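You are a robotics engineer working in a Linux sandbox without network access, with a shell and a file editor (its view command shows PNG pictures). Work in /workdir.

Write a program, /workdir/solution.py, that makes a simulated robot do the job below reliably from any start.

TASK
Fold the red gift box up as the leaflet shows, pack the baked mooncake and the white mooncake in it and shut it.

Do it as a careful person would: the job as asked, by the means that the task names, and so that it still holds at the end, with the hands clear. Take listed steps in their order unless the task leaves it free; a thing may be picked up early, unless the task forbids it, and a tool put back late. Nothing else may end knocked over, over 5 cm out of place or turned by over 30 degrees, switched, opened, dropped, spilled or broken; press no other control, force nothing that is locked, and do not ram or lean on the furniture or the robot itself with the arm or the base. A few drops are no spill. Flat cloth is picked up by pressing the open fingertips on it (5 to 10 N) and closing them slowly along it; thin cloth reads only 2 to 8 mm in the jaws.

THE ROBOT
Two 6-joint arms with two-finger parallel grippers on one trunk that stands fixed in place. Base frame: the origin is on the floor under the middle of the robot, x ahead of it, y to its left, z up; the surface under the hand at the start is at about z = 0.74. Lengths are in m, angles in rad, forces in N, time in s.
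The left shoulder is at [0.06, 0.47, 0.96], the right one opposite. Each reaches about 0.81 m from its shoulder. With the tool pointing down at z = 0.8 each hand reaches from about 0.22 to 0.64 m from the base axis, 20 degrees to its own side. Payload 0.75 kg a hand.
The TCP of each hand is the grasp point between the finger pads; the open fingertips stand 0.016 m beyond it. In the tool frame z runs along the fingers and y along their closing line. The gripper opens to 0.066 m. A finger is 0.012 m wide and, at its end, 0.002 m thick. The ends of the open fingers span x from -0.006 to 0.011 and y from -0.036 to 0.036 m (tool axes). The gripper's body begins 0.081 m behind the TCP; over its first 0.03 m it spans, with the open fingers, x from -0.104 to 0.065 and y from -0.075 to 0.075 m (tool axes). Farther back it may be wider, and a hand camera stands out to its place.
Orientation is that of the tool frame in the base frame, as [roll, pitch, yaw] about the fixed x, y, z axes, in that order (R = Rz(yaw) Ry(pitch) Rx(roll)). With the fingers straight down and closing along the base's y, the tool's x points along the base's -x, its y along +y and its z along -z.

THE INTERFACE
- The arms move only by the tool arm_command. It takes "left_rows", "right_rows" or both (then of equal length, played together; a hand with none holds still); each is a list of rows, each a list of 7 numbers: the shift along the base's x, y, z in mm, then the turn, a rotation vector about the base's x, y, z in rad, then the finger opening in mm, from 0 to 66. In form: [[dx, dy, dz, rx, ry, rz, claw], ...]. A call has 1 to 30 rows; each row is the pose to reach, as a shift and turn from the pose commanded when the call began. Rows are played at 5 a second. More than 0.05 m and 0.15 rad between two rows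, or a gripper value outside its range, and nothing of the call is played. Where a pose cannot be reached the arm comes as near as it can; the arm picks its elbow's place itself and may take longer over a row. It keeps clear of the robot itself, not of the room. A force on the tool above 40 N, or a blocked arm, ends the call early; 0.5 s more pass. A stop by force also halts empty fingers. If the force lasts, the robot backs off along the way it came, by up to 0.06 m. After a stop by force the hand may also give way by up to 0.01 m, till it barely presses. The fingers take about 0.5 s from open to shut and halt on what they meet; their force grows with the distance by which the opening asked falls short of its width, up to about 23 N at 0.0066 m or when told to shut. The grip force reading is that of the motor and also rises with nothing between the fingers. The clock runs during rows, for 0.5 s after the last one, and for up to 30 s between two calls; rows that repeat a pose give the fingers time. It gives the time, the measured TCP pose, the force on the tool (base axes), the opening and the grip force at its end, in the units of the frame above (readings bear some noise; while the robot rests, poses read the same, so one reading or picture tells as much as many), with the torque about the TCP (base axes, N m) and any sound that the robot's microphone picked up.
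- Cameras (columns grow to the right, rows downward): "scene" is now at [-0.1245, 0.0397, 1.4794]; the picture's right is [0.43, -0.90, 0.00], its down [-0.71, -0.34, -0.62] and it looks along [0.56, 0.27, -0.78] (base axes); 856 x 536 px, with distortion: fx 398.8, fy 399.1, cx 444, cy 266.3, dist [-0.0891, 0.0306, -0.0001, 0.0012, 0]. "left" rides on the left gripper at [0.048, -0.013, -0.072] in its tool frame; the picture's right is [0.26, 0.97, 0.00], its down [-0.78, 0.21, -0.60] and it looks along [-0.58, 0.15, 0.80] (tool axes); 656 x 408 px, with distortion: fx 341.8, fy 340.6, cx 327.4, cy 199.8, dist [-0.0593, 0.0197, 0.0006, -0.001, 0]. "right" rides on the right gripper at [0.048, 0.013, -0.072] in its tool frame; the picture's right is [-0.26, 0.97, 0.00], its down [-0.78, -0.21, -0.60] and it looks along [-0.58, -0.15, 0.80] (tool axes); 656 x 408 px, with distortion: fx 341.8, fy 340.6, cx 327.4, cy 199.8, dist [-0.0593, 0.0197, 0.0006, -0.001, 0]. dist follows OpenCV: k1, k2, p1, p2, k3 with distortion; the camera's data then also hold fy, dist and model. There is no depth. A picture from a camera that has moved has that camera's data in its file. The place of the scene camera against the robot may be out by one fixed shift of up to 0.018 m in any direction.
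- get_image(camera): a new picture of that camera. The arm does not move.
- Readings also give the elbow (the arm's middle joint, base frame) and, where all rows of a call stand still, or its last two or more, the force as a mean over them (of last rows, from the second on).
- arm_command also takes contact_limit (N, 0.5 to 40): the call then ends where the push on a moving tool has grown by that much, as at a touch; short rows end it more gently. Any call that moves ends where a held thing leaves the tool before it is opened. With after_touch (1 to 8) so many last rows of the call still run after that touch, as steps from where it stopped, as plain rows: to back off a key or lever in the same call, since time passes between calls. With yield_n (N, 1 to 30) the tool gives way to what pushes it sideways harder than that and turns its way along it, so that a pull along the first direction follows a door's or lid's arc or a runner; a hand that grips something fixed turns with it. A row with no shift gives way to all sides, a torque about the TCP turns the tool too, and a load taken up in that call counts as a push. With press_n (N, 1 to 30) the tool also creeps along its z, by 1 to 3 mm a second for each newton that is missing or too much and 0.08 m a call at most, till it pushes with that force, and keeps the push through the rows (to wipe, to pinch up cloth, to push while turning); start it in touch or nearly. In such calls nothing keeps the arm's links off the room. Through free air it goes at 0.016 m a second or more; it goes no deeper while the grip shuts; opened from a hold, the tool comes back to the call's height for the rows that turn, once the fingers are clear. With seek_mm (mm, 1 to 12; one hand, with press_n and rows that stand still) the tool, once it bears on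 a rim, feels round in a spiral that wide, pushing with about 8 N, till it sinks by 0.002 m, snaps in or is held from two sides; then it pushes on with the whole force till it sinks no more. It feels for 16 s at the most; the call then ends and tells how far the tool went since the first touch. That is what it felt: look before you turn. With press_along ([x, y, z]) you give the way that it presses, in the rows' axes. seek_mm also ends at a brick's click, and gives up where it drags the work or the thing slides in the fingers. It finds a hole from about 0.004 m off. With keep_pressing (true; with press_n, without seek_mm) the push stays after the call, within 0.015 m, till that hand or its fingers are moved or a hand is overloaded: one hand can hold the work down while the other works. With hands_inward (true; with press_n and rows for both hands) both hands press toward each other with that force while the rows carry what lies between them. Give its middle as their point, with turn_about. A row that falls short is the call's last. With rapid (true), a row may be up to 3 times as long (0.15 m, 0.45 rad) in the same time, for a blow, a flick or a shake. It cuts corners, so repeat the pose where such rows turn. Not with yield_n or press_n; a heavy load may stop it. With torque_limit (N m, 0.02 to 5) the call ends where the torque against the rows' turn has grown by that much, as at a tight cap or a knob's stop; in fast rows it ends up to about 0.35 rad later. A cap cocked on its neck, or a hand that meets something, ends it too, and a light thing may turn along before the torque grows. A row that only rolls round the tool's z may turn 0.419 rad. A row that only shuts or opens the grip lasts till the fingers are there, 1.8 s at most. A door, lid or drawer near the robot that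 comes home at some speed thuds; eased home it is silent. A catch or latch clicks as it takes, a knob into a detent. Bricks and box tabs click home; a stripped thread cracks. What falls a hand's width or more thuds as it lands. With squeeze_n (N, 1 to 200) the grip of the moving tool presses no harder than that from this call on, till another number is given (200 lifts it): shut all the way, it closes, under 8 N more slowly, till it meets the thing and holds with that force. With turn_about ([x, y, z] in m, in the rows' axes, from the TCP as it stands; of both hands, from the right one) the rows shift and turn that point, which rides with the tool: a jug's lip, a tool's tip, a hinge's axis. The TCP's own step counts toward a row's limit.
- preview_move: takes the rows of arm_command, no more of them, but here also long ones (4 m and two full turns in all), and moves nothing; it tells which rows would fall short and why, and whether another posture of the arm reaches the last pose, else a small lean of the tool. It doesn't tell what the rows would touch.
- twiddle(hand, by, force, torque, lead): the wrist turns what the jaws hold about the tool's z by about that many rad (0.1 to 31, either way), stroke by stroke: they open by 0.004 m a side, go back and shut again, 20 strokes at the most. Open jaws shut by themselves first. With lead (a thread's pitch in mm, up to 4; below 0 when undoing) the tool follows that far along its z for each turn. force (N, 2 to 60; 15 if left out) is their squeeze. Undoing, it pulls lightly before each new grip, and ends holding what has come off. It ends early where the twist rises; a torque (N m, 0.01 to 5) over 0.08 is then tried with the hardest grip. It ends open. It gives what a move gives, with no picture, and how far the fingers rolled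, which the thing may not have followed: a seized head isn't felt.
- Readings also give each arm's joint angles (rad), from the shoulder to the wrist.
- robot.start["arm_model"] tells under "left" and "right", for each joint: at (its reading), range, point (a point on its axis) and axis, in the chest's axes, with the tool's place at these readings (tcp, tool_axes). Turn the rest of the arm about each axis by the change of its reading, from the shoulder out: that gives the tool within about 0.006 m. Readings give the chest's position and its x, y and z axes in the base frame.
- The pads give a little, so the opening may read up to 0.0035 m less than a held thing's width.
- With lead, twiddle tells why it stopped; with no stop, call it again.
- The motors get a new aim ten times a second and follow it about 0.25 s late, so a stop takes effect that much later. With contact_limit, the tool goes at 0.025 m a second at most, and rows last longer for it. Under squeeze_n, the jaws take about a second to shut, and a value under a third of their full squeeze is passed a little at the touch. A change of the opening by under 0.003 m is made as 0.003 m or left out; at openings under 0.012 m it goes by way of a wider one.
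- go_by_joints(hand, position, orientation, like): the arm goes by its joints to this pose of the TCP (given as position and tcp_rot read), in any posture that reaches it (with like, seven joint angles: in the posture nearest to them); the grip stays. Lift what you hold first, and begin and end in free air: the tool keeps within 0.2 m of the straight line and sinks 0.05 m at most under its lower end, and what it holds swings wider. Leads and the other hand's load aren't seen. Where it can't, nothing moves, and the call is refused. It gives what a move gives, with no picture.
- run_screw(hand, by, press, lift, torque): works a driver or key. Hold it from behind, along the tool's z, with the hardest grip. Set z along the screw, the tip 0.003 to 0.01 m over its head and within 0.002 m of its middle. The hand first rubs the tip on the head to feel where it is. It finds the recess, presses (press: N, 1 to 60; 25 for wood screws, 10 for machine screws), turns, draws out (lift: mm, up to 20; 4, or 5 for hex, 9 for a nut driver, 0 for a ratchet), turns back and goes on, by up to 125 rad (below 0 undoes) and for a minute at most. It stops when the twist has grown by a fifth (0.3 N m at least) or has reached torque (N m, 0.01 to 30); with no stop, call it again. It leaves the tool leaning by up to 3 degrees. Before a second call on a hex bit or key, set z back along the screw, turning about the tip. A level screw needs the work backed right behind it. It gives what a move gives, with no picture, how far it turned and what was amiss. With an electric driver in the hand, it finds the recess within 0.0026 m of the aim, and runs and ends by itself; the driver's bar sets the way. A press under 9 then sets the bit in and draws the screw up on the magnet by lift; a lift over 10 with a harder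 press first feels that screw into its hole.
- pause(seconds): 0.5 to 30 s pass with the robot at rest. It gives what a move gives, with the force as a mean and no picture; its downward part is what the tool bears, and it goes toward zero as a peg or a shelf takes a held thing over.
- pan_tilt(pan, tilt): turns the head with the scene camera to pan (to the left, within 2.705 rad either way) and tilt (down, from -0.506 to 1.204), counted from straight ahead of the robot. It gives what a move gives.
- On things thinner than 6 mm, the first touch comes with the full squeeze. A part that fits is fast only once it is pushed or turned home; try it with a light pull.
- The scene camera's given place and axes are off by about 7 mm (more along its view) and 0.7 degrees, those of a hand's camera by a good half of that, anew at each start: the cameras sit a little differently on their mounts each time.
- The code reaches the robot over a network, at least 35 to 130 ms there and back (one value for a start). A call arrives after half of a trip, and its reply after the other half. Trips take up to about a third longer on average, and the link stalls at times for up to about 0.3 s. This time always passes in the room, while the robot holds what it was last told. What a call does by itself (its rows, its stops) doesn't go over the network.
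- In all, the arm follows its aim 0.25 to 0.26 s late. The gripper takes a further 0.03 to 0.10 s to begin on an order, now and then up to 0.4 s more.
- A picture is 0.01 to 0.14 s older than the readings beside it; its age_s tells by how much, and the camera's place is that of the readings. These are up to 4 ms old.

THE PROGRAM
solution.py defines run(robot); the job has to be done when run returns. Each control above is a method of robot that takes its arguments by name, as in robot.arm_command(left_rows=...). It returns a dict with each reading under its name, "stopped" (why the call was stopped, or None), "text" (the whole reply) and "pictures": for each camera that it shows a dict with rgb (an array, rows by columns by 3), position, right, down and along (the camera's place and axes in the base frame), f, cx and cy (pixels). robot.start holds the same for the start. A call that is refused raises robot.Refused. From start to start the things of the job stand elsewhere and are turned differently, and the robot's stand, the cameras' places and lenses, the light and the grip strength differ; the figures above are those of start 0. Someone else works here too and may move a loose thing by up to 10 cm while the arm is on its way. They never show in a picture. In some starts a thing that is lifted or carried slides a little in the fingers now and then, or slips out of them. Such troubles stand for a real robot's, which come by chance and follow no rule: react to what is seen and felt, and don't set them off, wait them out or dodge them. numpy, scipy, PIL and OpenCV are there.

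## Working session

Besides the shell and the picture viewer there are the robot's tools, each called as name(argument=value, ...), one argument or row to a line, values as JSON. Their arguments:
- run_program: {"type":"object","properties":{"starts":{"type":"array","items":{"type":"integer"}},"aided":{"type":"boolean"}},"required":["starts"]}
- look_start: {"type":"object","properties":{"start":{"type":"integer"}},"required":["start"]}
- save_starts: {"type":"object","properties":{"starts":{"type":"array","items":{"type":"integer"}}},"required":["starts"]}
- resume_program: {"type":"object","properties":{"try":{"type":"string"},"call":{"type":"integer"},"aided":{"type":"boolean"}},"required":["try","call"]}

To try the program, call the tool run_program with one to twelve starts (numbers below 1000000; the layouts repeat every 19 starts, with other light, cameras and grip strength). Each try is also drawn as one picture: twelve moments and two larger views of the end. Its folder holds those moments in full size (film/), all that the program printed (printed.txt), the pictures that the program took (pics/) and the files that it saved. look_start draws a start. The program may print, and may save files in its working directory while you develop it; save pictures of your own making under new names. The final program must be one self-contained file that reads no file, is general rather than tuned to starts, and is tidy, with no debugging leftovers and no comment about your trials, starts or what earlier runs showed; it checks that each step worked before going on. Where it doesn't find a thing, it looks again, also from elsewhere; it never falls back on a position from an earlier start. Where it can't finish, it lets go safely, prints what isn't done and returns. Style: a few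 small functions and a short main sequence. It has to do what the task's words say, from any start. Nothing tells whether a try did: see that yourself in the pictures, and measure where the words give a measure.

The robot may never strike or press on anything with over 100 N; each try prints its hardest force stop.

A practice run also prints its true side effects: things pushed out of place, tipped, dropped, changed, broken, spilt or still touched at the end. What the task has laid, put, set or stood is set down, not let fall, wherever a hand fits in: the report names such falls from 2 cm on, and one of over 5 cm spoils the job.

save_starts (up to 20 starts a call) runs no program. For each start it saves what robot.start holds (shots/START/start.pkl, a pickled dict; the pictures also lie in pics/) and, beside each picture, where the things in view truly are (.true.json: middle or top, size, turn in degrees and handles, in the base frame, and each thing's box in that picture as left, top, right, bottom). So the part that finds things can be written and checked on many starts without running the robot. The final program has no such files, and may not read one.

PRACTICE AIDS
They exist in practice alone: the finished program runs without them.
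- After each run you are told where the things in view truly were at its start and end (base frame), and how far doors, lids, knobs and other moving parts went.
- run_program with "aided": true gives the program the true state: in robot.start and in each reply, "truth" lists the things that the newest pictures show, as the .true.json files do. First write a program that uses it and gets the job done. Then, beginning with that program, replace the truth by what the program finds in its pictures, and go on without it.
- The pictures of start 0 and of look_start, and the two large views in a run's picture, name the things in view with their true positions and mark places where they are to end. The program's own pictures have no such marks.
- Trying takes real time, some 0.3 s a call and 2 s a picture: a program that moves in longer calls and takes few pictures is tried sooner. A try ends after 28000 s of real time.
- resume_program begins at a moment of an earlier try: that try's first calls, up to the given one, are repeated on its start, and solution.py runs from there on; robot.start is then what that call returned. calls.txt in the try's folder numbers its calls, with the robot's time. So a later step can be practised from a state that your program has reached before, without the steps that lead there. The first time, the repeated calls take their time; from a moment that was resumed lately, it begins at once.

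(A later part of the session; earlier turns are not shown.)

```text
truly, parts that move: red gift box left side turns from 90 (shut) to 0 (open) degrees: -0 at the start, -0 to 159.3 on the way, 90.4 at the end; red gift box left front ear turns from 90 (shut) to 0 (open) degrees: -0 at the start, -72.9 to 167.5 on the way, 89.6 at the end; red gift box left back ear turns from 90 (shut) to 0 (open) degrees: 0 at the start, -72.9 to 163.1 on the way, 89.5 at the end; red gift box front wall turns from 90 (shut) to 0 (open) degrees: -0 at the start, -0.2 to 90.6 on the way, 89.5 at the end; red gift box back wall turns from 90 (shut) to 0 (open) degrees: -0 at the start, -0.1 to 90.6 on the way, 87.6 at the end; red gift box wall top turns from 90 (shut) to 0 (open) degrees: -0 at the start, -0 to 98.3 on the way, 83 at the end; red gift box left lid wing turns from 90 (shut) to 0 (open) degrees: 0 at the start, 0 to 166.5 on the way, 91.4 at the end; red gift box inner wall turns from 90 (shut) to 0 (open) degrees: -0 at the start, -1.5 to 109.4 on the way, 96.1 at the end

start 127: the program ran to its end; ended at 1457 s after 697 calls; force stops 0; side effects: none; picture: runs/124_start127/film.png
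truly, at the start (base frame, m): red gift box middle [0.569, 0.347, 0.741], turned 71.0 degrees; baked mooncake middle [0.463, 0.074, 0.755], turned -168.0 degrees; red gift box inside top [0.567, 0.348, 0.743], turned 71.0 degrees; white mooncake middle [0.389, -0.032, 0.755], turned 44.0 degrees; red gift box lid flap middle [0.364, 0.419, 0.741], turned to -0.0 degrees (shut 90.0, open 0.0); red gift box left lid wing middle [0.395, 0.308, 0.741], turned to 0.0 degrees (shut 90.0, open 0.0); red gift box lid middle [0.428, 0.396, 0.741], turned to -0.0 degrees (shut 90.0, open 0.0); red gift box left back ear middle [0.461, 0.271, 0.741], turned to 0.0 degrees (shut 90.0, open 0.0); red gift box back wall middle [0.496, 0.373, 0.741], turned to -0.0 degrees (shut 90.0, open 0.0); red gift box right lid wing middle [0.457, 0.486, 0.741], turned to 0.0 degrees (shut 90.0, open 0.0); red gift box right back ear middle [0.531, 0.474, 0.741], turned to 0.0 degrees (shut 90.0, open 0.0); red gift box left side middle [0.534, 0.246, 0.741], turned to -0.0 degrees (shut 90.0, open 0.0); red gift box right side middle [0.604, 0.449, 0.741], turned to -0.0 degrees (shut 90.0, open 0.0); red gift box left front ear middle [0.607, 0.221, 0.741], turned to -0.0 degrees (shut 90.0, open 0.0); red gift box front wall middle [0.642, 0.322, 0.741], turned to -0.0 degrees (shut 90.0, open 0.0)
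truly, at the end (base frame, m): red gift box middle [0.421, -0.063, 0.741], turned 2.0 degrees; red gift box wall top middle [0.422, -0.111, 0.793], turned to 86.5 degrees (shut 90.0, open 0.0); red gift box front wall middle [0.422, -0.114, 0.767], turned to 89.4 degrees (shut 90.0, open 0.0); red gift box inner wall middle [0.422, -0.107, 0.768], turned to 92.7 degrees (shut 90.0, open 0.0); red gift box lid flap middle [0.422, -0.103, 0.768], turned to 85.3 degrees (shut 90.0, open 0.0); red gift box left side middle [0.34, -0.065, 0.767], turned to 90.5 degrees (shut 90.0, open 0.0); red gift box left lid wing middle [0.345, -0.059, 0.773], turned to 93.1 degrees (shut 90.0, open 0.0); red gift box lid middle [0.421, -0.056, 0.791], turned to 94.4 degrees (shut 90.0, open 0.0); red gift box left back ear middle [0.367, -0.016, 0.767], turned to 89.5 degrees (shut 90.0, open 0.0); red gift box back wall middle [0.42, -0.01, 0.767], turned to 87.7 degrees (shut 90.0, open 0.0); red gift box right lid wing middle [0.496, -0.055, 0.773], turned to 97.1 degrees (shut 90.0, open 0.0); red gift box right side middle [0.502, -0.06, 0.767], turned to 90.5 degrees (shut 90.0, open 0.0); red gift box right back ear middle [0.472, -0.013, 0.767], turned to 89.5 degrees (shut 90.0, open 0.0)
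truly, parts that move: red gift box lid flap turns from 90 (shut) to 0 (open) degrees: -0 at the start, -0 to 107.9 on the way, 85.3 at the end; red gift box left lid wing turns from 90 (shut) to 0 (open) degrees: 0 at the start, 0 to 163.8 on the way, 93.1 at the end; red gift box lid turns from 90 (shut) to 0 (open) degrees: -0 at the start, -0.3 to 94.4 on the way, 94.4 at the end; red gift box left back ear turns from 90 (shut) to 0 (open) degrees: 0 at the start, -72.3 to 165.3 on the way, 89.5 at the end; red gift box back wall turns from 90 (shut) to 0 (open) degrees: -0 at the start, -0.1 to 90.6 on the way, 87.7 at the end; red gift box right lid wing turns from 90 (shut) to 0 (open) degrees: 0 at the start, 0 to 171.9 on the way, 97.1 at the end; red gift box right back ear turns from 90 (shut) to 0 (open) degrees: 0 at the start, -62.1 to 167.7 on the way, 89.5 at the end; red gift box left side turns from 90 (shut) to 0 (open) degrees: -0 at the start, -0 to 159.1 on the way, 90.5 at the end

start 128: the program ran to its end; ended at 1588 s after 743 calls; force stops 0; side effects: none; picture: runs/124_start128/film.png
truly, at the start (base frame, m): red gift box middle [0.4, 0.252, 0.741], turned -85.0 degrees; baked mooncake middle [0.474, 0.043, 0.755], turned 11.0 degrees; red gift box inside top [0.402, 0.253, 0.743], turned -85.0 degrees; white mooncake middle [0.444, -0.14, 0.755], turned -34.0 degrees; red gift box left side middle [0.39, 0.359, 0.741], turned to -0.0 degrees (shut 90.0, open 0.0); red gift box left back ear middle [0.466, 0.366, 0.741], turned to 0.0 degrees (shut 90.0, open 0.0); red gift box left front ear middle [0.313, 0.352, 0.741], turned to -0.0 degrees (shut 90.0, open 0.0); red gift box left lid wing middle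 [0.542, 0.361, 0.741], turned to 0.0 degrees (shut 90.0, open 0.0); red gift box back wall middle [0.477, 0.26, 0.741], turned to -0.0 degrees (shut 90.0, open 0.0); red gift box front wall middle [0.323, 0.245, 0.741], turned to -0.0 degrees (shut 90.0, open 0.0); red gift box wall top middle [0.295, 0.242, 0.741], turned to -0.0 degrees (shut 90.0, open 0.0); red gift box lid middle [0.549, 0.267, 0.741], turned to -0.0 degrees (shut 90.0, open 0.0); red gift box inner wall middle [0.266, 0.24, 0.741], turned to -0.0 degrees (shut 90.0, open 0.0); gift box leaflet middle [0.629, 0.618, 0.873], turned -94.0 degrees; red gift box lid flap middle [0.616, 0.273, 0.741], turned to -0.0 degrees (shut 90.0, open 0.0); red gift box right side middle [0.411, 0.146, 0.741], turned to -0.0 degrees (shut 90.0, open 0.0)
truly, at the end (base frame, m): red gift box middle [0.408, -0.072, 0.741], turned 0.0 degrees; red gift box wall top middle [0.408, -0.121, 0.793], turned to 88.5 degrees (shut 90.0, open 0.0); red gift box front wall middle [0.408, -0.124, 0.767], turned to 89.4 degrees (shut 90.0, open 0.0); red gift box inner wall middle [0.408, -0.117, 0.768], turned to 90.7 degrees (shut 90.0, open 0.0); red gift box lid flap middle [0.408, -0.112, 0.766], turned to 84.1 degrees (shut 90.0, open 0.0); red gift box left side middle [0.327, -0.072, 0.767], turned to 90.4 degrees (shut 90.0, open 0.0); red gift box left lid wing middle [0.332, -0.066, 0.772], turned to 92.9 degrees (shut 90.0, open 0.0); red gift box lid middle [0.408, -0.065, 0.79], turned to 95.5 degrees (shut 90.0, open 0.0); red gift box left back ear middle [0.356, -0.023, 0.767], turned to 89.5 degrees (shut 90.0, open 0.0); red gift box right lid wing middle [0.483, -0.067, 0.772], turned to 97.0 degrees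 (shut 90.0, open 0.0); red gift box back wall middle [0.408, -0.019, 0.767], turned to 87.7 degrees (shut 90.0, open 0.0); red gift box right side middle [0.489, -0.072, 0.767], turned to 90.5 degrees (shut 90.0, open 0.0); red gift box right back ear middle [0.461, -0.024, 0.767], turned to 89.5 degrees (shut 90.0, open 0.0); altar set leaflet middle [0.641, -0.13, 0.873], turned 90.0 degrees; gift box leaflet middle [0.629, 0.618, 0.873], turned -94.0 degrees
truly, parts that move: red gift box left side turns from 90 (shut) to 0 (open) degrees: -0 at the start, -0 to 159.4 on the way, 90.4 at the end; red gift box left back ear turns from 90 (shut) to 0 (open) degrees: 0 at the start, -73.4 to 161.4 on the way, 89.5 at the end; red gift box left front ear turns from 90 (shut) to 0 (open) degrees: -0 at the start, -73.4 to 167 on the way, 89.6 at the end; red gift box left lid wing turns from 90 (shut) to 0 (open) degrees: 0 at the start, 0 to 163.5 on the way, 92.9 at the end; red gift box back wall turns from 90 (shut) to 0 (open) degrees: -0 at the start, -0.1 to 90.5 on the way, 87.7 at the end; red gift box front wall turns from 90 (shut) to 0 (open) degrees: -0 at the start, -0.1 to 90.6 on the way, 89.4 at the end; red gift box wall top turns from 90 (shut) to 0 (open) degrees: -0 at the start, -0.1 to 98.4 on the way, 88.5 at the end; red gift box lid turns from 90 (shut) to 0 (open) degrees: -0 at the start, -1.8 to 95.5 on the way, 95.5 at the end

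start 129: the program ran to its end; ended at 1535 s after 758 calls; force stops 0; side effects: none; picture: runs/124_start129/film.png
truly, at the start (base frame, m): red gift box middle [0.422, 0.168, 0.741], turned -74.0 degrees; baked mooncake middle [0.483, -0.116, 0.755], turned 177.0 degrees; red gift box inside top [0.423, 0.168, 0.743], turned -74.0 degrees; white mooncake middle [0.385, -0.075, 0.755], turned 59.0 degrees; red gift box wall top middle [0.32, 0.138, 0.741], turned to -0.0 degrees (shut 90.0, open 0.0); red gift box front wall middle [0.347, 0.146, 0.741], turned to -0.0 degrees (shut 90.0, open 0.0); red gift box inner wall middle [0.292, 0.13, 0.741], turned to -0.0 degrees (shut 90.0, open 0.0); red gift box left front ear middle [0.317, 0.249, 0.741], turned to -0.0 degrees (shut 90.0, open 0.0); red gift box right front ear middle [0.377, 0.043, 0.741], turned to -0.0 degrees (shut 90.0, open 0.0); red gift box left side middle [0.391, 0.271, 0.741], turned to -0.0 degrees (shut 90.0, open 0.0); red gift box right side middle [0.452, 0.065, 0.741], turned to -0.0 degrees (shut 90.0, open 0.0); red gift box back wall middle [0.496, 0.19, 0.741], turned to -0.0 degrees (shut 90.0, open 0.0); red gift box left back ear middle [0.465, 0.292, 0.741], turned to 0.0 degrees (shut 90.0, open 0.0); red gift box right back ear middle [0.525, 0.087, 0.741], turned to 0.0 degrees (shut 90.0, open 0.0); altar set leaflet middle [0.691, -0.23, 0.873], turned 90.0 degrees; red gift box lid middle [0.565, 0.21, 0.741], turned to -0.0 degrees (shut 90.0, open 0.0)
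truly, at the end (base frame, m): red gift box middle [0.409, -0.07, 0.741], turned 2.0 degrees; red gift box wall top middle [0.41, -0.118, 0.793], turned to 86.5 degrees (shut 90.0, open 0.0); red gift box front wall middle [0.41, -0.122, 0.767], turned to 89.4 degrees (shut 90.0, open 0.0); red gift box inner wall middle [0.41, -0.114, 0.768], turned to 92.7 degrees (shut 90.0, open 0.0); red gift box lid flap middle [0.41, -0.11, 0.77], turned to 86.2 degrees (shut 90.0, open 0.0); red gift box left side middle [0.328, -0.072, 0.767], turned to 90.4 degrees (shut 90.0, open 0.0); red gift box left lid wing middle [0.333, -0.067, 0.774], turned to 92.2 degrees (shut 90.0, open 0.0); red gift box lid middle [0.409, -0.063, 0.792], turned to 93.5 degrees (shut 90.0, open 0.0); red gift box left back ear middle [0.355, -0.023, 0.767], turned to 89.5 degrees (shut 90.0, open 0.0); red gift box right lid wing middle [0.484, -0.063, 0.774], turned to 96.8 degrees (shut 90.0, open 0.0); red gift box back wall middle [0.408, -0.017, 0.767], turned to 87.6 degrees (shut 90.0, open 0.0); red gift box right side middle [0.49, -0.068, 0.767], turned to 90.4 degrees (shut 90.0, open 0.0); red gift box right back ear middle [0.46, -0.02, 0.767], turned to 89.5 degrees (shut 90.0, open 0.0); altar set leaflet middle [0.691, -0.23, 0.873], turned 90.0 degrees; gift box leaflet middle [0.694, 0.522, 0.873], turned -90.0 degrees
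truly, parts that move: red gift box wall top turns from 90 (shut) to 0 (open) degrees: -0 at the start, -0.1 to 98.3 on the way, 86.5 at the end; red gift box front wall turns from 90 (shut) to 0 (open) degrees: -0 at the start, -0.4 to 90.6 on the way, 89.4 at the end; red gift box inner wall turns from 90 (shut) to 0 (open) degrees: -0 at the start, -1.4 to 109.6 on the way, 92.7 at the end; red gift box left front ear turns from 90 (shut) to 0 (open) degrees: -0 at the start, -72.6 to 167.7 on the way, 89.6 at the end; red gift box right front ear turns from 90 (shut) to 0 (open) degrees: -0 at the start, -76.4 to 167 on the way, 89.6 at the end; red gift box left side turns from 90 (shut) to 0 (open) degrees: -0 at the start, -0 to 159.2 on the way, 90.4 at the end; red gift box right side turns from 90 (shut) to 0 (open) degrees: -0 at the start, -0 to 160.4 on the way, 90.4 at the end; red gift box back wall turns from 90 (shut) to 0 (open) degrees: -0 at the start, -0.1 to 90.5 on the way, 87.6 at the end

start 130: the program ran to its end; ended at 1459 s after 716 calls; force stops 0; side effects: none; picture: runs/124_start130/film.png
truly, at the start (base frame, m): red gift box middle [0.441, 0.205, 0.741], turned -12.0 degrees; baked mooncake middle [0.414, -0.091, 0.755], turned -27.0 degrees; red gift box inside top [0.441, 0.207, 0.743], turned -12.0 degrees; white mooncake middle [0.461, -0.22, 0.755], turned -89.0 degrees; red gift box left back ear middle [0.353, 0.303, 0.741], turned to 0.0 degrees (shut 90.0, open 0.0); red gift box back wall middle [0.457, 0.281, 0.741], turned to -0.0 degrees (shut 90.0, open 0.0); red gift box left lid wing middle [0.381, 0.373, 0.741], turned to 0.0 degrees (shut 90.0, open 0.0); red gift box left side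 middle [0.336, 0.228, 0.741], turned to -0.0 degrees (shut 90.0, open 0.0); red gift box lid middle [0.473, 0.351, 0.741], turned to -0.0 degrees (shut 90.0, open 0.0); red gift box inner wall middle [0.413, 0.074, 0.741], turned to -0.0 degrees (shut 90.0, open 0.0); red gift box lid flap middle [0.487, 0.417, 0.741], turned to -0.0 degrees (shut 90.0, open 0.0); red gift box left front ear middle [0.32, 0.152, 0.741], turned to -0.0 degrees (shut 90.0, open 0.0); red gift box front wall middle [0.425, 0.13, 0.741], turned to -0.0 degrees (shut 90.0, open 0.0); red gift box right back ear middle [0.562, 0.258, 0.741], turned to 0.0 degrees (shut 90.0, open 0.0); red gift box right lid wing middle [0.565, 0.333, 0.741], turned to 0.0 degrees (shut 90.0, open 0.0); red gift box right side middle [0.546, 0.182, 0.741], turned to -0.0 degrees (shut 90.0, open 0.0)
truly, at the end (base frame, m): red gift box middle [0.402, -0.073, 0.741], turned 1.0 degrees; red gift box wall top middle [0.403, -0.122, 0.793], turned to 87.9 degrees (shut 90.0, open 0.0); red gift box front wall middle [0.403, -0.125, 0.767], turned to 89.4 degrees (shut 90.0, open 0.0); red gift box inner wall middle [0.403, -0.118, 0.768], turned to 91.3 degrees (shut 90.0, open 0.0); red gift box lid flap middle [0.403, -0.113, 0.765], turned to 83.3 degrees (shut 90.0, open 0.0); red gift box left side middle [0.321, -0.075, 0.767], turned to 90.2 degrees (shut 90.0, open 0.0); red gift box left lid wing middle [0.326, -0.069, 0.772], turned to 95.2 degrees (shut 90.0, open 0.0); red gift box lid middle [0.402, -0.066, 0.789], turned to 96.3 degrees (shut 90.0, open 0.0); red gift box left back ear middle [0.348, -0.026, 0.767], turned to 89.5 degrees (shut 90.0, open 0.0); red gift box back wall middle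 [0.401, -0.021, 0.767], turned to 87.8 degrees (shut 90.0, open 0.0); red gift box right lid wing middle [0.478, -0.066, 0.772], turned to 93.3 degrees (shut 90.0, open 0.0); red gift box right side middle [0.483, -0.072, 0.767], turned to 90.2 degrees (shut 90.0, open 0.0); red gift box right back ear middle [0.454, -0.024, 0.767], turned to 89.5 degrees (shut 90.0, open 0.0); altar set leaflet middle [0.691, -0.23, 0.873], turned 90.0 degrees; gift box leaflet middle [0.699, 0.53, 0.873], turned -90.0 degrees
truly, parts that move: red gift box left back ear turns from 90 (shut) to 0 (open) degrees: 0 at the start, -73.8 to 163.2 on the way, 89.5 at the end; red gift box back wall turns from 90 (shut) to 0 (open) degrees: -0 at the start, -0.5 to 90.5 on the way, 87.8 at the end; red gift box left lid wing turns from 90 (shut) to 0 (open) degrees: 0 at the start, 0 to 168 on the way, 95.2 at the end; red gift box left side turns from 90 (shut) to 0 (open) degrees: -0 at the start, -0 to 159.6 on the way, 90.2 at the end; red gift box lid turns from 90 (shut) to 0 (open) degrees: -0 at the start, -0.2 to 96.3 on the way, 96.3 at the end; red gift box inner wall turns from 90 (shut) to 0 (open) degrees: -0 at the start, -1.4 to 109.6 on the way, 91.3 at the end; red gift box lid flap turns from 90 (shut) to 0 (open) degrees: -0 at the start, -0 to 114.4 on the way, 83.3 at the end; red gift box left front ear turns from 90 (shut) to 0 (open) degrees: -0 at the start, -73.9 to 165.9 on the way, 89.6 at the end

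start 131: the program ran to its end; ended at 1666 s after 759 calls; force stops 0; side effects: none; picture: runs/124_start131/film.png
truly, at the start (base frame, m): red gift box middle [0.415, 0.246, 0.741], turned 156.0 degrees; baked mooncake middle [0.45, -0.065, 0.755], turned -84.0 degrees; red gift box inside top [0.414, 0.244, 0.743], turned 156.0 degrees; white mooncake middle [0.451, -0.201, 0.755], turned 5.0 degrees; red gift box lid flap middle [0.327, 0.048, 0.741], turned to -0.0 degrees (shut 90.0, open 0.0); red gift box left lid wing middle [0.439, 0.069, 0.741], turned to 0.0 degrees (shut 90.0, open 0.0); red gift box lid middle [0.354, 0.11, 0.741], turned to -0.0 degrees (shut 90.0, open 0.0); red gift box right lid wing middle [0.267, 0.146, 0.741], turned to 0.0 degrees (shut 90.0, open 0.0); red gift box left back ear middle [0.481, 0.132, 0.741], turned to 0.0 degrees (shut 90.0, open 0.0); red gift box right side middle [0.317, 0.29, 0.741], turned to -0.0 degrees (shut 90.0, open 0.0); red gift box back wall middle [0.383, 0.175, 0.741], turned to -0.0 degrees (shut 90.0, open 0.0); red gift box front wall middle [0.446, 0.317, 0.741], turned to -0.0 degrees (shut 90.0, open 0.0); red gift box right front ear middle [0.349, 0.36, 0.741], turned to -0.0 degrees (shut 90.0, open 0.0); red gift box right back ear middle [0.286, 0.22, 0.741], turned to 0.0 degrees (shut 90.0, open 0.0); red gift box wall top middle [0.458, 0.343, 0.741], turned to -0.0 degrees (shut 90.0, open 0.0); red gift box inner wall middle [0.47, 0.369, 0.741], turned to -0.0 degrees (shut 90.0, open 0.0)
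truly, at the end (base frame, m): red gift box middle [0.398, -0.073, 0.741], turned 1.0 degrees; white mooncake middle [0.427, -0.068, 0.758], turned 6.0 degrees; red gift box wall top middle [0.399, -0.121, 0.793], turned to 86.6 degrees (shut 90.0, open 0.0); red gift box front wall middle [0.399, -0.125, 0.767], turned to 89.4 degrees (shut 90.0, open 0.0); red gift box inner wall middle [0.399, -0.117, 0.768], turned to 92.6 degrees (shut 90.0, open 0.0); red gift box lid flap middle [0.399, -0.113, 0.77], turned to 86.7 degrees (shut 90.0, open 0.0); red gift box left lid wing middle [0.321, -0.069, 0.774], turned to 90.5 degrees (shut 90.0, open 0.0); red gift box left side middle [0.317, -0.074, 0.767], turned to 90.3 degrees (shut 90.0, open 0.0); red gift box lid middle [0.398, -0.066, 0.792], turned to 93.1 degrees (shut 90.0, open 0.0); red gift box left back ear middle [0.345, -0.025, 0.767], turned to 89.9 degrees (shut 90.0, open 0.0); red gift box right lid wing middle [0.472, -0.067, 0.775], turned to 98.8 degrees (shut 90.0, open 0.0); red gift box back wall middle [0.397, -0.02, 0.767], turned to 87.6 degrees (shut 90.0, open 0.0); red gift box right side middle [0.48, -0.072, 0.767], turned to 90.3 degrees (shut 90.0, open 0.0); red gift box right back ear middle [0.45, -0.023, 0.767], turned to 89.5 degrees (shut 90.0, open 0.0); altar set leaflet middle [0.641, -0.18, 0.873], turned 90.0 degrees; gift box leaflet middle [0.648, 0.58, 0.873], turned -90.0 degrees
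truly, parts that move: red gift box lid flap turns from 90 (shut) to 0 (open) degrees: -0 at the start, -0 to 112.6 on the way, 86.7 at the end; red gift box left lid wing turns from 90 (shut) to 0 (open) degrees: 0 at the start, 0 to 157.9 on the way, 90.5 at the end; red gift box lid turns from 90 (shut) to 0 (open) degrees: -0 at the start, -0.3 to 93.1 on the way, 93.1 at the end; red gift box right lid wing turns from 90 (shut) to 0 (open) degrees: 0 at the start, 0 to 172 on the way, 98.8 at the end; red gift box left back ear turns from 90 (shut) to 0 (open) degrees: 0 at the start, -71.8 to 164 on the way, 89.9 at the end; red gift box right side turns from 90 (shut) to 0 (open) degrees: -0 at the start, -0 to 160.1 on the way, 90.3 at the end; red gift box back wall turns from 90 (shut) to 0 (open) degrees: -0 at the start, -0.1 to 90.5 on the way, 87.6 at the end; red gift box front wall turns from 90 (shut) to 0 (open) degrees: -0 at the start, -0.2 to 90.5 on the way, 89.4 at the end

start 132: the program ran to its end; ended at 3060 s after 1408 calls; force stops 2, the hardest at 40 N; side effects: none; picture: runs/124_start132/film.png
truly, at the start (base frame, m): red gift box middle [0.5, 0.283, 0.741], turned -74.0 degrees; baked mooncake middle [0.466, 0.067, 0.755], turned -120.0 degrees; red gift box inside top [0.502, 0.284, 0.743], turned -74.0 degrees; white mooncake middle [0.364, 0.069, 0.755], turned 90.0 degrees; red gift box left front ear middle [0.396, 0.365, 0.741], turned to -0.0 degrees (shut 90.0, open 0.0); red gift box left side middle [0.471, 0.386, 0.741], turned to -0.0 degrees (shut 90.0, open 0.0); red gift box front wall middle [0.426, 0.262, 0.741], turned to -0.0 degrees (shut 90.0, open 0.0); red gift box wall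 top middle [0.398, 0.254, 0.741], turned to -0.0 degrees (shut 90.0, open 0.0); red gift box inner wall middle [0.371, 0.246, 0.741], turned to -0.0 degrees (shut 90.0, open 0.0); red gift box left back ear middle [0.545, 0.407, 0.741], turned to 0.0 degrees (shut 90.0, open 0.0); red gift box back wall middle [0.575, 0.305, 0.741], turned to -0.0 degrees (shut 90.0, open 0.0); red gift box right front ear middle [0.456, 0.159, 0.741], turned to -0.0 degrees (shut 90.0, open 0.0); red gift box right side middle [0.53, 0.18, 0.741], turned to -0.0 degrees (shut 90.0, open 0.0); red gift box left lid wing middle [0.62, 0.416, 0.741], turned to 0.0 degrees (shut 90.0, open 0.0); red gift box lid middle [0.644, 0.325, 0.741], turned to -0.0 degrees (shut 90.0, open 0.0); red gift box right back ear middle [0.604, 0.202, 0.741], turned to 0.0 degrees (shut 90.0, open 0.0)
truly, at the end (base frame, m): red gift box middle [0.412, 0.003, 0.742], turned -2.0 degrees; baked mooncake middle [0.443, -0.184, 0.755], turned -120.0 degrees; red gift box inside top [0.412, 0.005, 0.743], turned -2.0 degrees; white mooncake middle [0.347, -0.185, 0.755], turned 90.0 degrees; red gift box wall top middle [0.41, -0.045, 0.793], turned to 90.2 degrees (shut 90.0, open 0.0); red gift box left front ear middle [0.358, -0.043, 0.767], turned to 89.6 degrees (shut 90.0, open 0.0); red gift box inner wall middle [0.41, -0.042, 0.767], turned to 89.0 degrees (shut 90.0, open 0.0); red gift box front wall middle [0.41, -0.049, 0.767], turned to 89.4 degrees (shut 90.0, open 0.0); red gift box left side middle [0.33, 0.006, 0.767], turned to 89.8 degrees (shut 90.0, open 0.0); red gift box left back ear middle [0.361, 0.054, 0.767], turned to 89.1 degrees (shut 90.0, open 0.0); red gift box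 right back ear middle [0.467, 0.048, 0.767], turned to 92.0 degrees (shut 90.0, open 0.0); red gift box right side middle [0.493, 0.0, 0.767], turned to 89.9 degrees (shut 90.0, open 0.0); red gift box back wall middle [0.415, 0.08, 0.742], turned to 0.0 degrees (shut 90.0, open 0.0); red gift box lid middle [0.418, 0.152, 0.742], turned to -0.0 degrees (shut 90.0, open 0.0); red gift box left lid wing middle [0.324, 0.158, 0.742], turned to 0.3 degrees (shut 90.0, open 0.0); red gift box lid flap middle [0.42, 0.219, 0.742], turned to 0.9 degrees (shut 90.0, open 0.0)
truly, parts that move: red gift box left front ear turns from 90 (shut) to 0 (open) degrees: -0 at the start, -73.5 to 167.2 on the way, 89.6 at the end; red gift box left side turns from 90 (shut) to 0 (open) degrees: -0 at the start, -0 to 159.5 on the way, 89.8 at the end; red gift box front wall turns from 90 (shut) to 0 (open) degrees: -0 at the start, -0.3 to 90.6 on the way, 89.4 at the end; red gift box wall top turns from 90 (shut) to 0 (open) degrees: -0 at the start, -0 to 98.3 on the way, 90.2 at the end; red gift box inner wall turns from 90 (shut) to 0 (open) degrees: -0 at the start, -1.4 to 110 on the way, 89 at the end; red gift box left back ear turns from 90 (shut) to 0 (open) degrees: 0 at the start, -73.5 to 161.3 on the way, 89.1 at the end; red gift box back wall turns from 90 (shut) to 0 (open) degrees: -0 at the start, -0.6 to 12.7 on the way, 0 at the end; red gift box right front ear turns from 90 (shut) to 0 (open) degrees: -0 at the start, -69.1 to 167.5 on the way, 89.6 at the end
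Not done (the front wall does not lock): lock_front, lift_edge wing+, lift_edge wing-, lift_edge flap, crease wing+, crease wing-, crease flap, raise_back, pack_cake baked, pack_cake white, shut_lid

start 133: the program ran to its end; ended at 1690 s after 789 calls; force stops 0; side effects: none; picture: runs/124_start133/film.png
truly, at the start (base frame, m): red gift box middle [0.414, 0.255, 0.741], turned 141.0 degrees; baked mooncake middle [0.396, -0.024, 0.755], turned 17.0 degrees; red gift box inside top [0.413, 0.254, 0.743], turned 141.0 degrees; white mooncake middle [0.411, -0.13, 0.755], turned -55.0 degrees; red gift box lid flap middle [0.279, 0.086, 0.741], turned to -0.0 degrees (shut 90.0, open 0.0); red gift box left lid wing middle [0.393, 0.078, 0.741], turned to 0.0 degrees (shut 90.0, open 0.0); red gift box lid middle [0.321, 0.139, 0.741], turned to -0.0 degrees (shut 90.0, open 0.0); red gift box right front ear middle [0.38, 0.383, 0.741], turned to -0.0 degrees (shut 90.0, open 0.0); red gift box front wall middle [0.463, 0.315, 0.741], turned to -0.0 degrees (shut 90.0, open 0.0); red gift box wall top middle [0.481, 0.338, 0.741], turned to -0.0 degrees (shut 90.0, open 0.0); red gift box inner wall middle [0.499, 0.36, 0.741], turned to -0.0 degrees (shut 90.0, open 0.0); red gift box right lid wing middle [0.246, 0.196, 0.741], turned to 0.0 degrees (shut 90.0, open 0.0); red gift box right side middle [0.331, 0.322, 0.741], turned to -0.0 degrees (shut 90.0, open 0.0); red gift box left back ear middle [0.45, 0.128, 0.741], turned to 0.0 degrees (shut 90.0, open 0.0); red gift box back wall middle [0.366, 0.195, 0.741], turned to -0.0 degrees (shut 90.0, open 0.0); red gift box left front ear middle [0.546, 0.248, 0.741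], turned to -0.0 degrees (shut 90.0, open 0.0)
truly, at the end (base frame, m): red gift box middle [0.398, -0.07, 0.741], turned 1.0 degrees; baked mooncake middle [0.369, -0.067, 0.758], turned 16.0 degrees; red gift box wall top middle [0.398, -0.119, 0.793], turned to 84.5 degrees (shut 90.0, open 0.0); red gift box front wall middle [0.398, -0.122, 0.767], turned to 89.5 degrees (shut 90.0, open 0.0); red gift box inner wall middle [0.398, -0.115, 0.768], turned to 94.7 degrees (shut 90.0, open 0.0); red gift box lid flap middle [0.398, -0.111, 0.767], turned to 84.6 degrees (shut 90.0, open 0.0); red gift box left side middle [0.317, -0.071, 0.767], turned to 91.3 degrees (shut 90.0, open 0.0); red gift box left lid wing middle [0.321, -0.066, 0.773], turned to 92.2 degrees (shut 90.0, open 0.0); red gift box lid middle [0.398, -0.063, 0.79], turned to 95.1 degrees (shut 90.0, open 0.0); red gift box left back ear middle [0.345, -0.022, 0.766], turned to 89.5 degrees (shut 90.0, open 0.0); red gift box right lid wing middle [0.472, -0.064, 0.773], turned to 96.9 degrees (shut 90.0, open 0.0); red gift box right side middle [0.479, -0.07, 0.767], turned to 90.0 degrees (shut 90.0, open 0.0); red gift box back wall middle [0.397, -0.018, 0.767], turned to 87.7 degrees (shut 90.0, open 0.0); red gift box right back ear middle [0.45, -0.021, 0.767], turned to 89.5 degrees (shut 90.0, open 0.0); altar set leaflet middle [0.606, -0.145, 0.873], turned 88.0 degrees; gift box leaflet middle [0.592, 0.63, 0.873], turned -90.0 degrees
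truly, parts that move: red gift box lid flap turns from 90 (shut) to 0 (open) degrees: -0 at the start, -0 to 106.6 on the way, 84.6 at the end; red gift box left lid wing turns from 90 (shut) to 0 (open) degrees: 0 at the start, 0 to 162.8 on the way, 92.2 at the end; red gift box lid turns from 90 (shut) to 0 (open) degrees: -0 at the start, -1.2 to 95.1 on the way, 95.1 at the end; red gift box right front ear turns from 90 (shut) to 0 (open) degrees: -0 at the start, -76.9 to 164.7 on the way, 89.6 at the end; red gift box front wall turns from 90 (shut) to 0 (open) degrees: -0 at the start, -0.2 to 90.5 on the way, 89.5 at the end; red gift box wall top turns from 90 (shut) to 0 (open) degrees: -0 at the start, -0 to 97.8 on the way, 84.5 at the end; red gift box inner wall turns from 90 (shut) to 0 (open) degrees: -0 at the start, -1.5 to 109.7 on the way, 94.7 at the end; red gift box right lid wing turns from 90 (shut) to 0 (open) degrees: 0 at the start, 0 to 172 on the way, 96.9 at the end

start 135: the program ran to its end; ended at 1549 s after 720 calls; force stops 0; side effects: none; picture: runs/124_start135/film.png
truly, at the start (base frame, m): red gift box middle [0.37, 0.329, 0.741], turned 56.0 degrees; baked mooncake middle [0.439, -0.107, 0.755], turned -16.0 degrees; red gift box inside top [0.369, 0.33, 0.743], turned 56.0 degrees; white mooncake middle [0.292, 0.063, 0.755], turned -56.0 degrees; red gift box back wall middle [0.306, 0.372, 0.741], turned to -0.0 degrees (shut 90.0, open 0.0); red gift box lid middle [0.246, 0.412, 0.741], turned to -0.0 degrees (shut 90.0, open 0.0); red gift box right back ear middle [0.366, 0.461, 0.741], turned to 0.0 degrees (shut 90.0, open 0.0); red gift box right lid wing middle [0.297, 0.492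, 0.741], turned to 0.0 degrees (shut 90.0, open 0.0); red gift box right side middle [0.43, 0.418, 0.741], turned to -0.0 degrees (shut 90.0, open 0.0); red gift box left back ear middle [0.247, 0.283, 0.741], turned to 0.0 degrees (shut 90.0, open 0.0); red gift box left lid wing middle [0.192, 0.335, 0.741], turned to 0.0 degrees (shut 90.0, open 0.0); red gift box left side middle [0.31, 0.24, 0.741], turned to -0.0 degrees (shut 90.0, open 0.0); red gift box lid flap middle [0.19, 0.45, 0.741], turned to -0.0 degrees (shut 90.0, open 0.0); red gift box front wall middle [0.434, 0.286, 0.741], turned to -0.0 degrees (shut 90.0, open 0.0); red gift box right front ear middle [0.494, 0.375, 0.741], turned to -0.0 degrees (shut 90.0, open 0.0); red gift box wall top middle [0.458, 0.27, 0.741], turned to -0.0 degrees (shut 90.0, open 0.0)
truly, at the end (base frame, m): red gift box middle [0.396, -0.062, 0.741], turned 4.0 degrees; white mooncake middle [0.43, -0.054, 0.758], turned -55.0 degrees; red gift box wall top middle [0.399, -0.11, 0.793], turned to 88.3 degrees (shut 90.0, open 0.0); red gift box front wall middle [0.399, -0.113, 0.767], turned to 89.4 degrees (shut 90.0, open 0.0); red gift box inner wall middle [0.399, -0.106, 0.768], turned to 90.9 degrees (shut 90.0, open 0.0); red gift box lid flap middle [0.398, -0.102, 0.771], turned to 86.8 degrees (shut 90.0, open 0.0); red gift box left lid wing middle [0.321, -0.061, 0.775], turned to 96.4 degrees (shut 90.0, open 0.0); red gift box left side middle [0.315, -0.066, 0.767], turned to 90.4 degrees (shut 90.0, open 0.0); red gift box lid middle [0.395, -0.054, 0.792], turned to 92.9 degrees (shut 90.0, open 0.0); red gift box left back ear middle [0.34, -0.016, 0.767], turned to 89.5 degrees (shut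 90.0, open 0.0); red gift box right lid wing middle [0.471, -0.052, 0.775], turned to 94.8 degrees (shut 90.0, open 0.0); red gift box back wall middle [0.393, -0.009, 0.767], turned to 87.6 degrees (shut 90.0, open 0.0); red gift box right side middle [0.477, -0.057, 0.767], turned to 90.5 degrees (shut 90.0, open 0.0); red gift box right back ear middle [0.446, -0.01, 0.767], turned to 89.5 degrees (shut 90.0, open 0.0); altar set leaflet middle [0.592, -0.13, 0.873], turned 90.0 degrees; gift box leaflet middle [0.601, 0.626, 0.873], turned -90.0 degrees
truly, parts that move: red gift box back wall turns from 90 (shut) to 0 (open) degrees: -0 at the start, -0.1 to 90.6 on the way, 87.6 at the end; red gift box lid turns from 90 (shut) to 0 (open) degrees: -0 at the start, -1 to 92.9 on the way, 92.9 at the end; red gift box right back ear turns from 90 (shut) to 0 (open) degrees: 0 at the start, -77.8 to 168 on the way, 89.5 at the end; red gift box right lid wing turns from 90 (shut) to 0 (open) degrees: 0 at the start, 0 to 172 on the way, 94.8 at the end; red gift box right side turns from 90 (shut) to 0 (open) degrees: -0 at the start, -0 to 160.8 on the way, 90.5 at the end; red gift box left back ear turns from 90 (shut) to 0 (open) degrees: 0 at the start, -74.3 to 162 on the way, 89.5 at the end; red gift box left lid wing turns from 90 (shut) to 0 (open) degrees: 0 at the start, 0 to 170.2 on the way, 96.4 at the end; red gift box left side turns from 90 (shut) to 0 (open) degrees: -0 at the start, -0 to 159.7 on the way, 90.4 at the end

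start 136: the program ran to its end; ended at 1592 s after 753 calls; force stops 1, the hardest at 40 N; side effects: none; picture: runs/124_start136/film.png
truly, at the start (base frame, m): red gift box middle [0.429, 0.227, 0.741], turned -102.0 degrees; baked mooncake middle [0.336, 0.006, 0.755], turned 37.0 degrees; red gift box inside top [0.43, 0.227, 0.743], turned -102.0 degrees; white mooncake middle [0.435, -0.06, 0.755], turned 73.0 degrees; red gift box left front ear middle [0.375, 0.348, 0.741], turned to -0.0 degrees (shut 90.0, open 0.0); red gift box left side middle [0.451, 0.332, 0.741], turned to -0.0 degrees (shut 90.0, open 0.0); red gift box front wall middle [0.353, 0.243, 0.741], turned to -0.0 degrees (shut 90.0, open 0.0); red gift box left back ear middle [0.526, 0.316, 0.741], turned to 0.0 degrees (shut 90.0, open 0.0); red gift box wall top middle [0.325, 0.249, 0.741], turned to -0.0 degrees (shut 90.0, open 0.0); red gift box inner wall middle [0.297, 0.254, 0.741], turned to -0.0 degrees (shut 90.0, open 0.0); red gift box back wall middle [0.504, 0.211, 0.741], turned to -0.0 degrees (shut 90.0, open 0.0); red gift box right side middle [0.407, 0.122, 0.741], turned to -0.0 degrees (shut 90.0, open 0.0); red gift box right front ear middle [0.331, 0.138, 0.741], turned to -0.0 degrees (shut 90.0, open 0.0); red gift box left lid wing middle [0.596, 0.289, 0.741], turned to 0.0 degrees (shut 90.0, open 0.0); red gift box right back ear middle [0.482, 0.107, 0.741], turned to 0.0 degrees (shut 90.0, open 0.0); red gift box lid middle [0.575, 0.197, 0.741], turned to -0.0 degrees (shut 90.0, open 0.0)
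truly, at the end (base frame, m): red gift box middle [0.413, -0.062, 0.741], turned 1.0 degrees; red gift box wall top middle [0.414, -0.111, 0.793], turned to 87.3 degrees (shut 90.0, open 0.0); red gift box front wall middle [0.414, -0.114, 0.767], turned to 89.4 degrees (shut 90.0, open 0.0); red gift box inner wall middle [0.413, -0.107, 0.768], turned to 91.9 degrees (shut 90.0, open 0.0); red gift box lid flap middle [0.413, -0.102, 0.77], turned to 86.3 degrees (shut 90.0, open 0.0); red gift box left side middle [0.332, -0.063, 0.767], turned to 90.4 degrees (shut 90.0, open 0.0); red gift box left lid wing middle [0.337, -0.058, 0.774], turned to 94.0 degrees (shut 90.0, open 0.0); red gift box lid middle [0.413, -0.055, 0.792], turned to 93.4 degrees (shut 90.0, open 0.0); red gift box left back ear middle [0.36, -0.014, 0.767], turned to 89.5 degrees (shut 90.0, open 0.0); red gift box right lid wing middle [0.488, -0.056, 0.774], turned to 96.5 degrees (shut 90.0, open 0.0); red gift box back wall middle [0.412, -0.009, 0.767], turned to 87.6 degrees (shut 90.0, open 0.0); red gift box right side middle [0.494, -0.061, 0.767], turned to 90.5 degrees (shut 90.0, open 0.0); red gift box right back ear middle [0.465, -0.013, 0.767], turned to 89.5 degrees (shut 90.0, open 0.0); altar set leaflet middle [0.641, -0.18, 0.873], turned 90.0 degrees; gift box leaflet middle [0.628, 0.58, 0.873], turned -92.0 degrees
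truly, parts that move: red gift box left front ear turns from 90 (shut) to 0 (open) degrees: -0 at the start, -71.6 to 166.6 on the way, 89.6 at the end; red gift box left side turns from 90 (shut) to 0 (open) degrees: -0 at the start, -0 to 158.8 on the way, 90.4 at the end; red gift box front wall turns from 90 (shut) to 0 (open) degrees: -0 at the start, -0.2 to 90.6 on the way, 89.4 at the end; red gift box left back ear turns from 90 (shut) to 0 (open) degrees: 0 at the start, -71.6 to 165 on the way, 89.5 at the end; red gift box wall top turns from 90 (shut) to 0 (open) degrees: -0 at the start, -0 to 98.2 on the way, 87.3 at the end; red gift box inner wall turns from 90 (shut) to 0 (open) degrees: -0 at the start, -1 to 110.6 on the way, 91.9 at the end; red gift box back wall turns from 90 (shut) to 0 (open) degrees: -0 at the start, -0.1 to 90.5 on the way, 87.6 at the end; red gift box right side turns from 90 (shut) to 0 (open) degrees: -0 at the start, -0 to 160.5 on the way, 90.5 at the end
```

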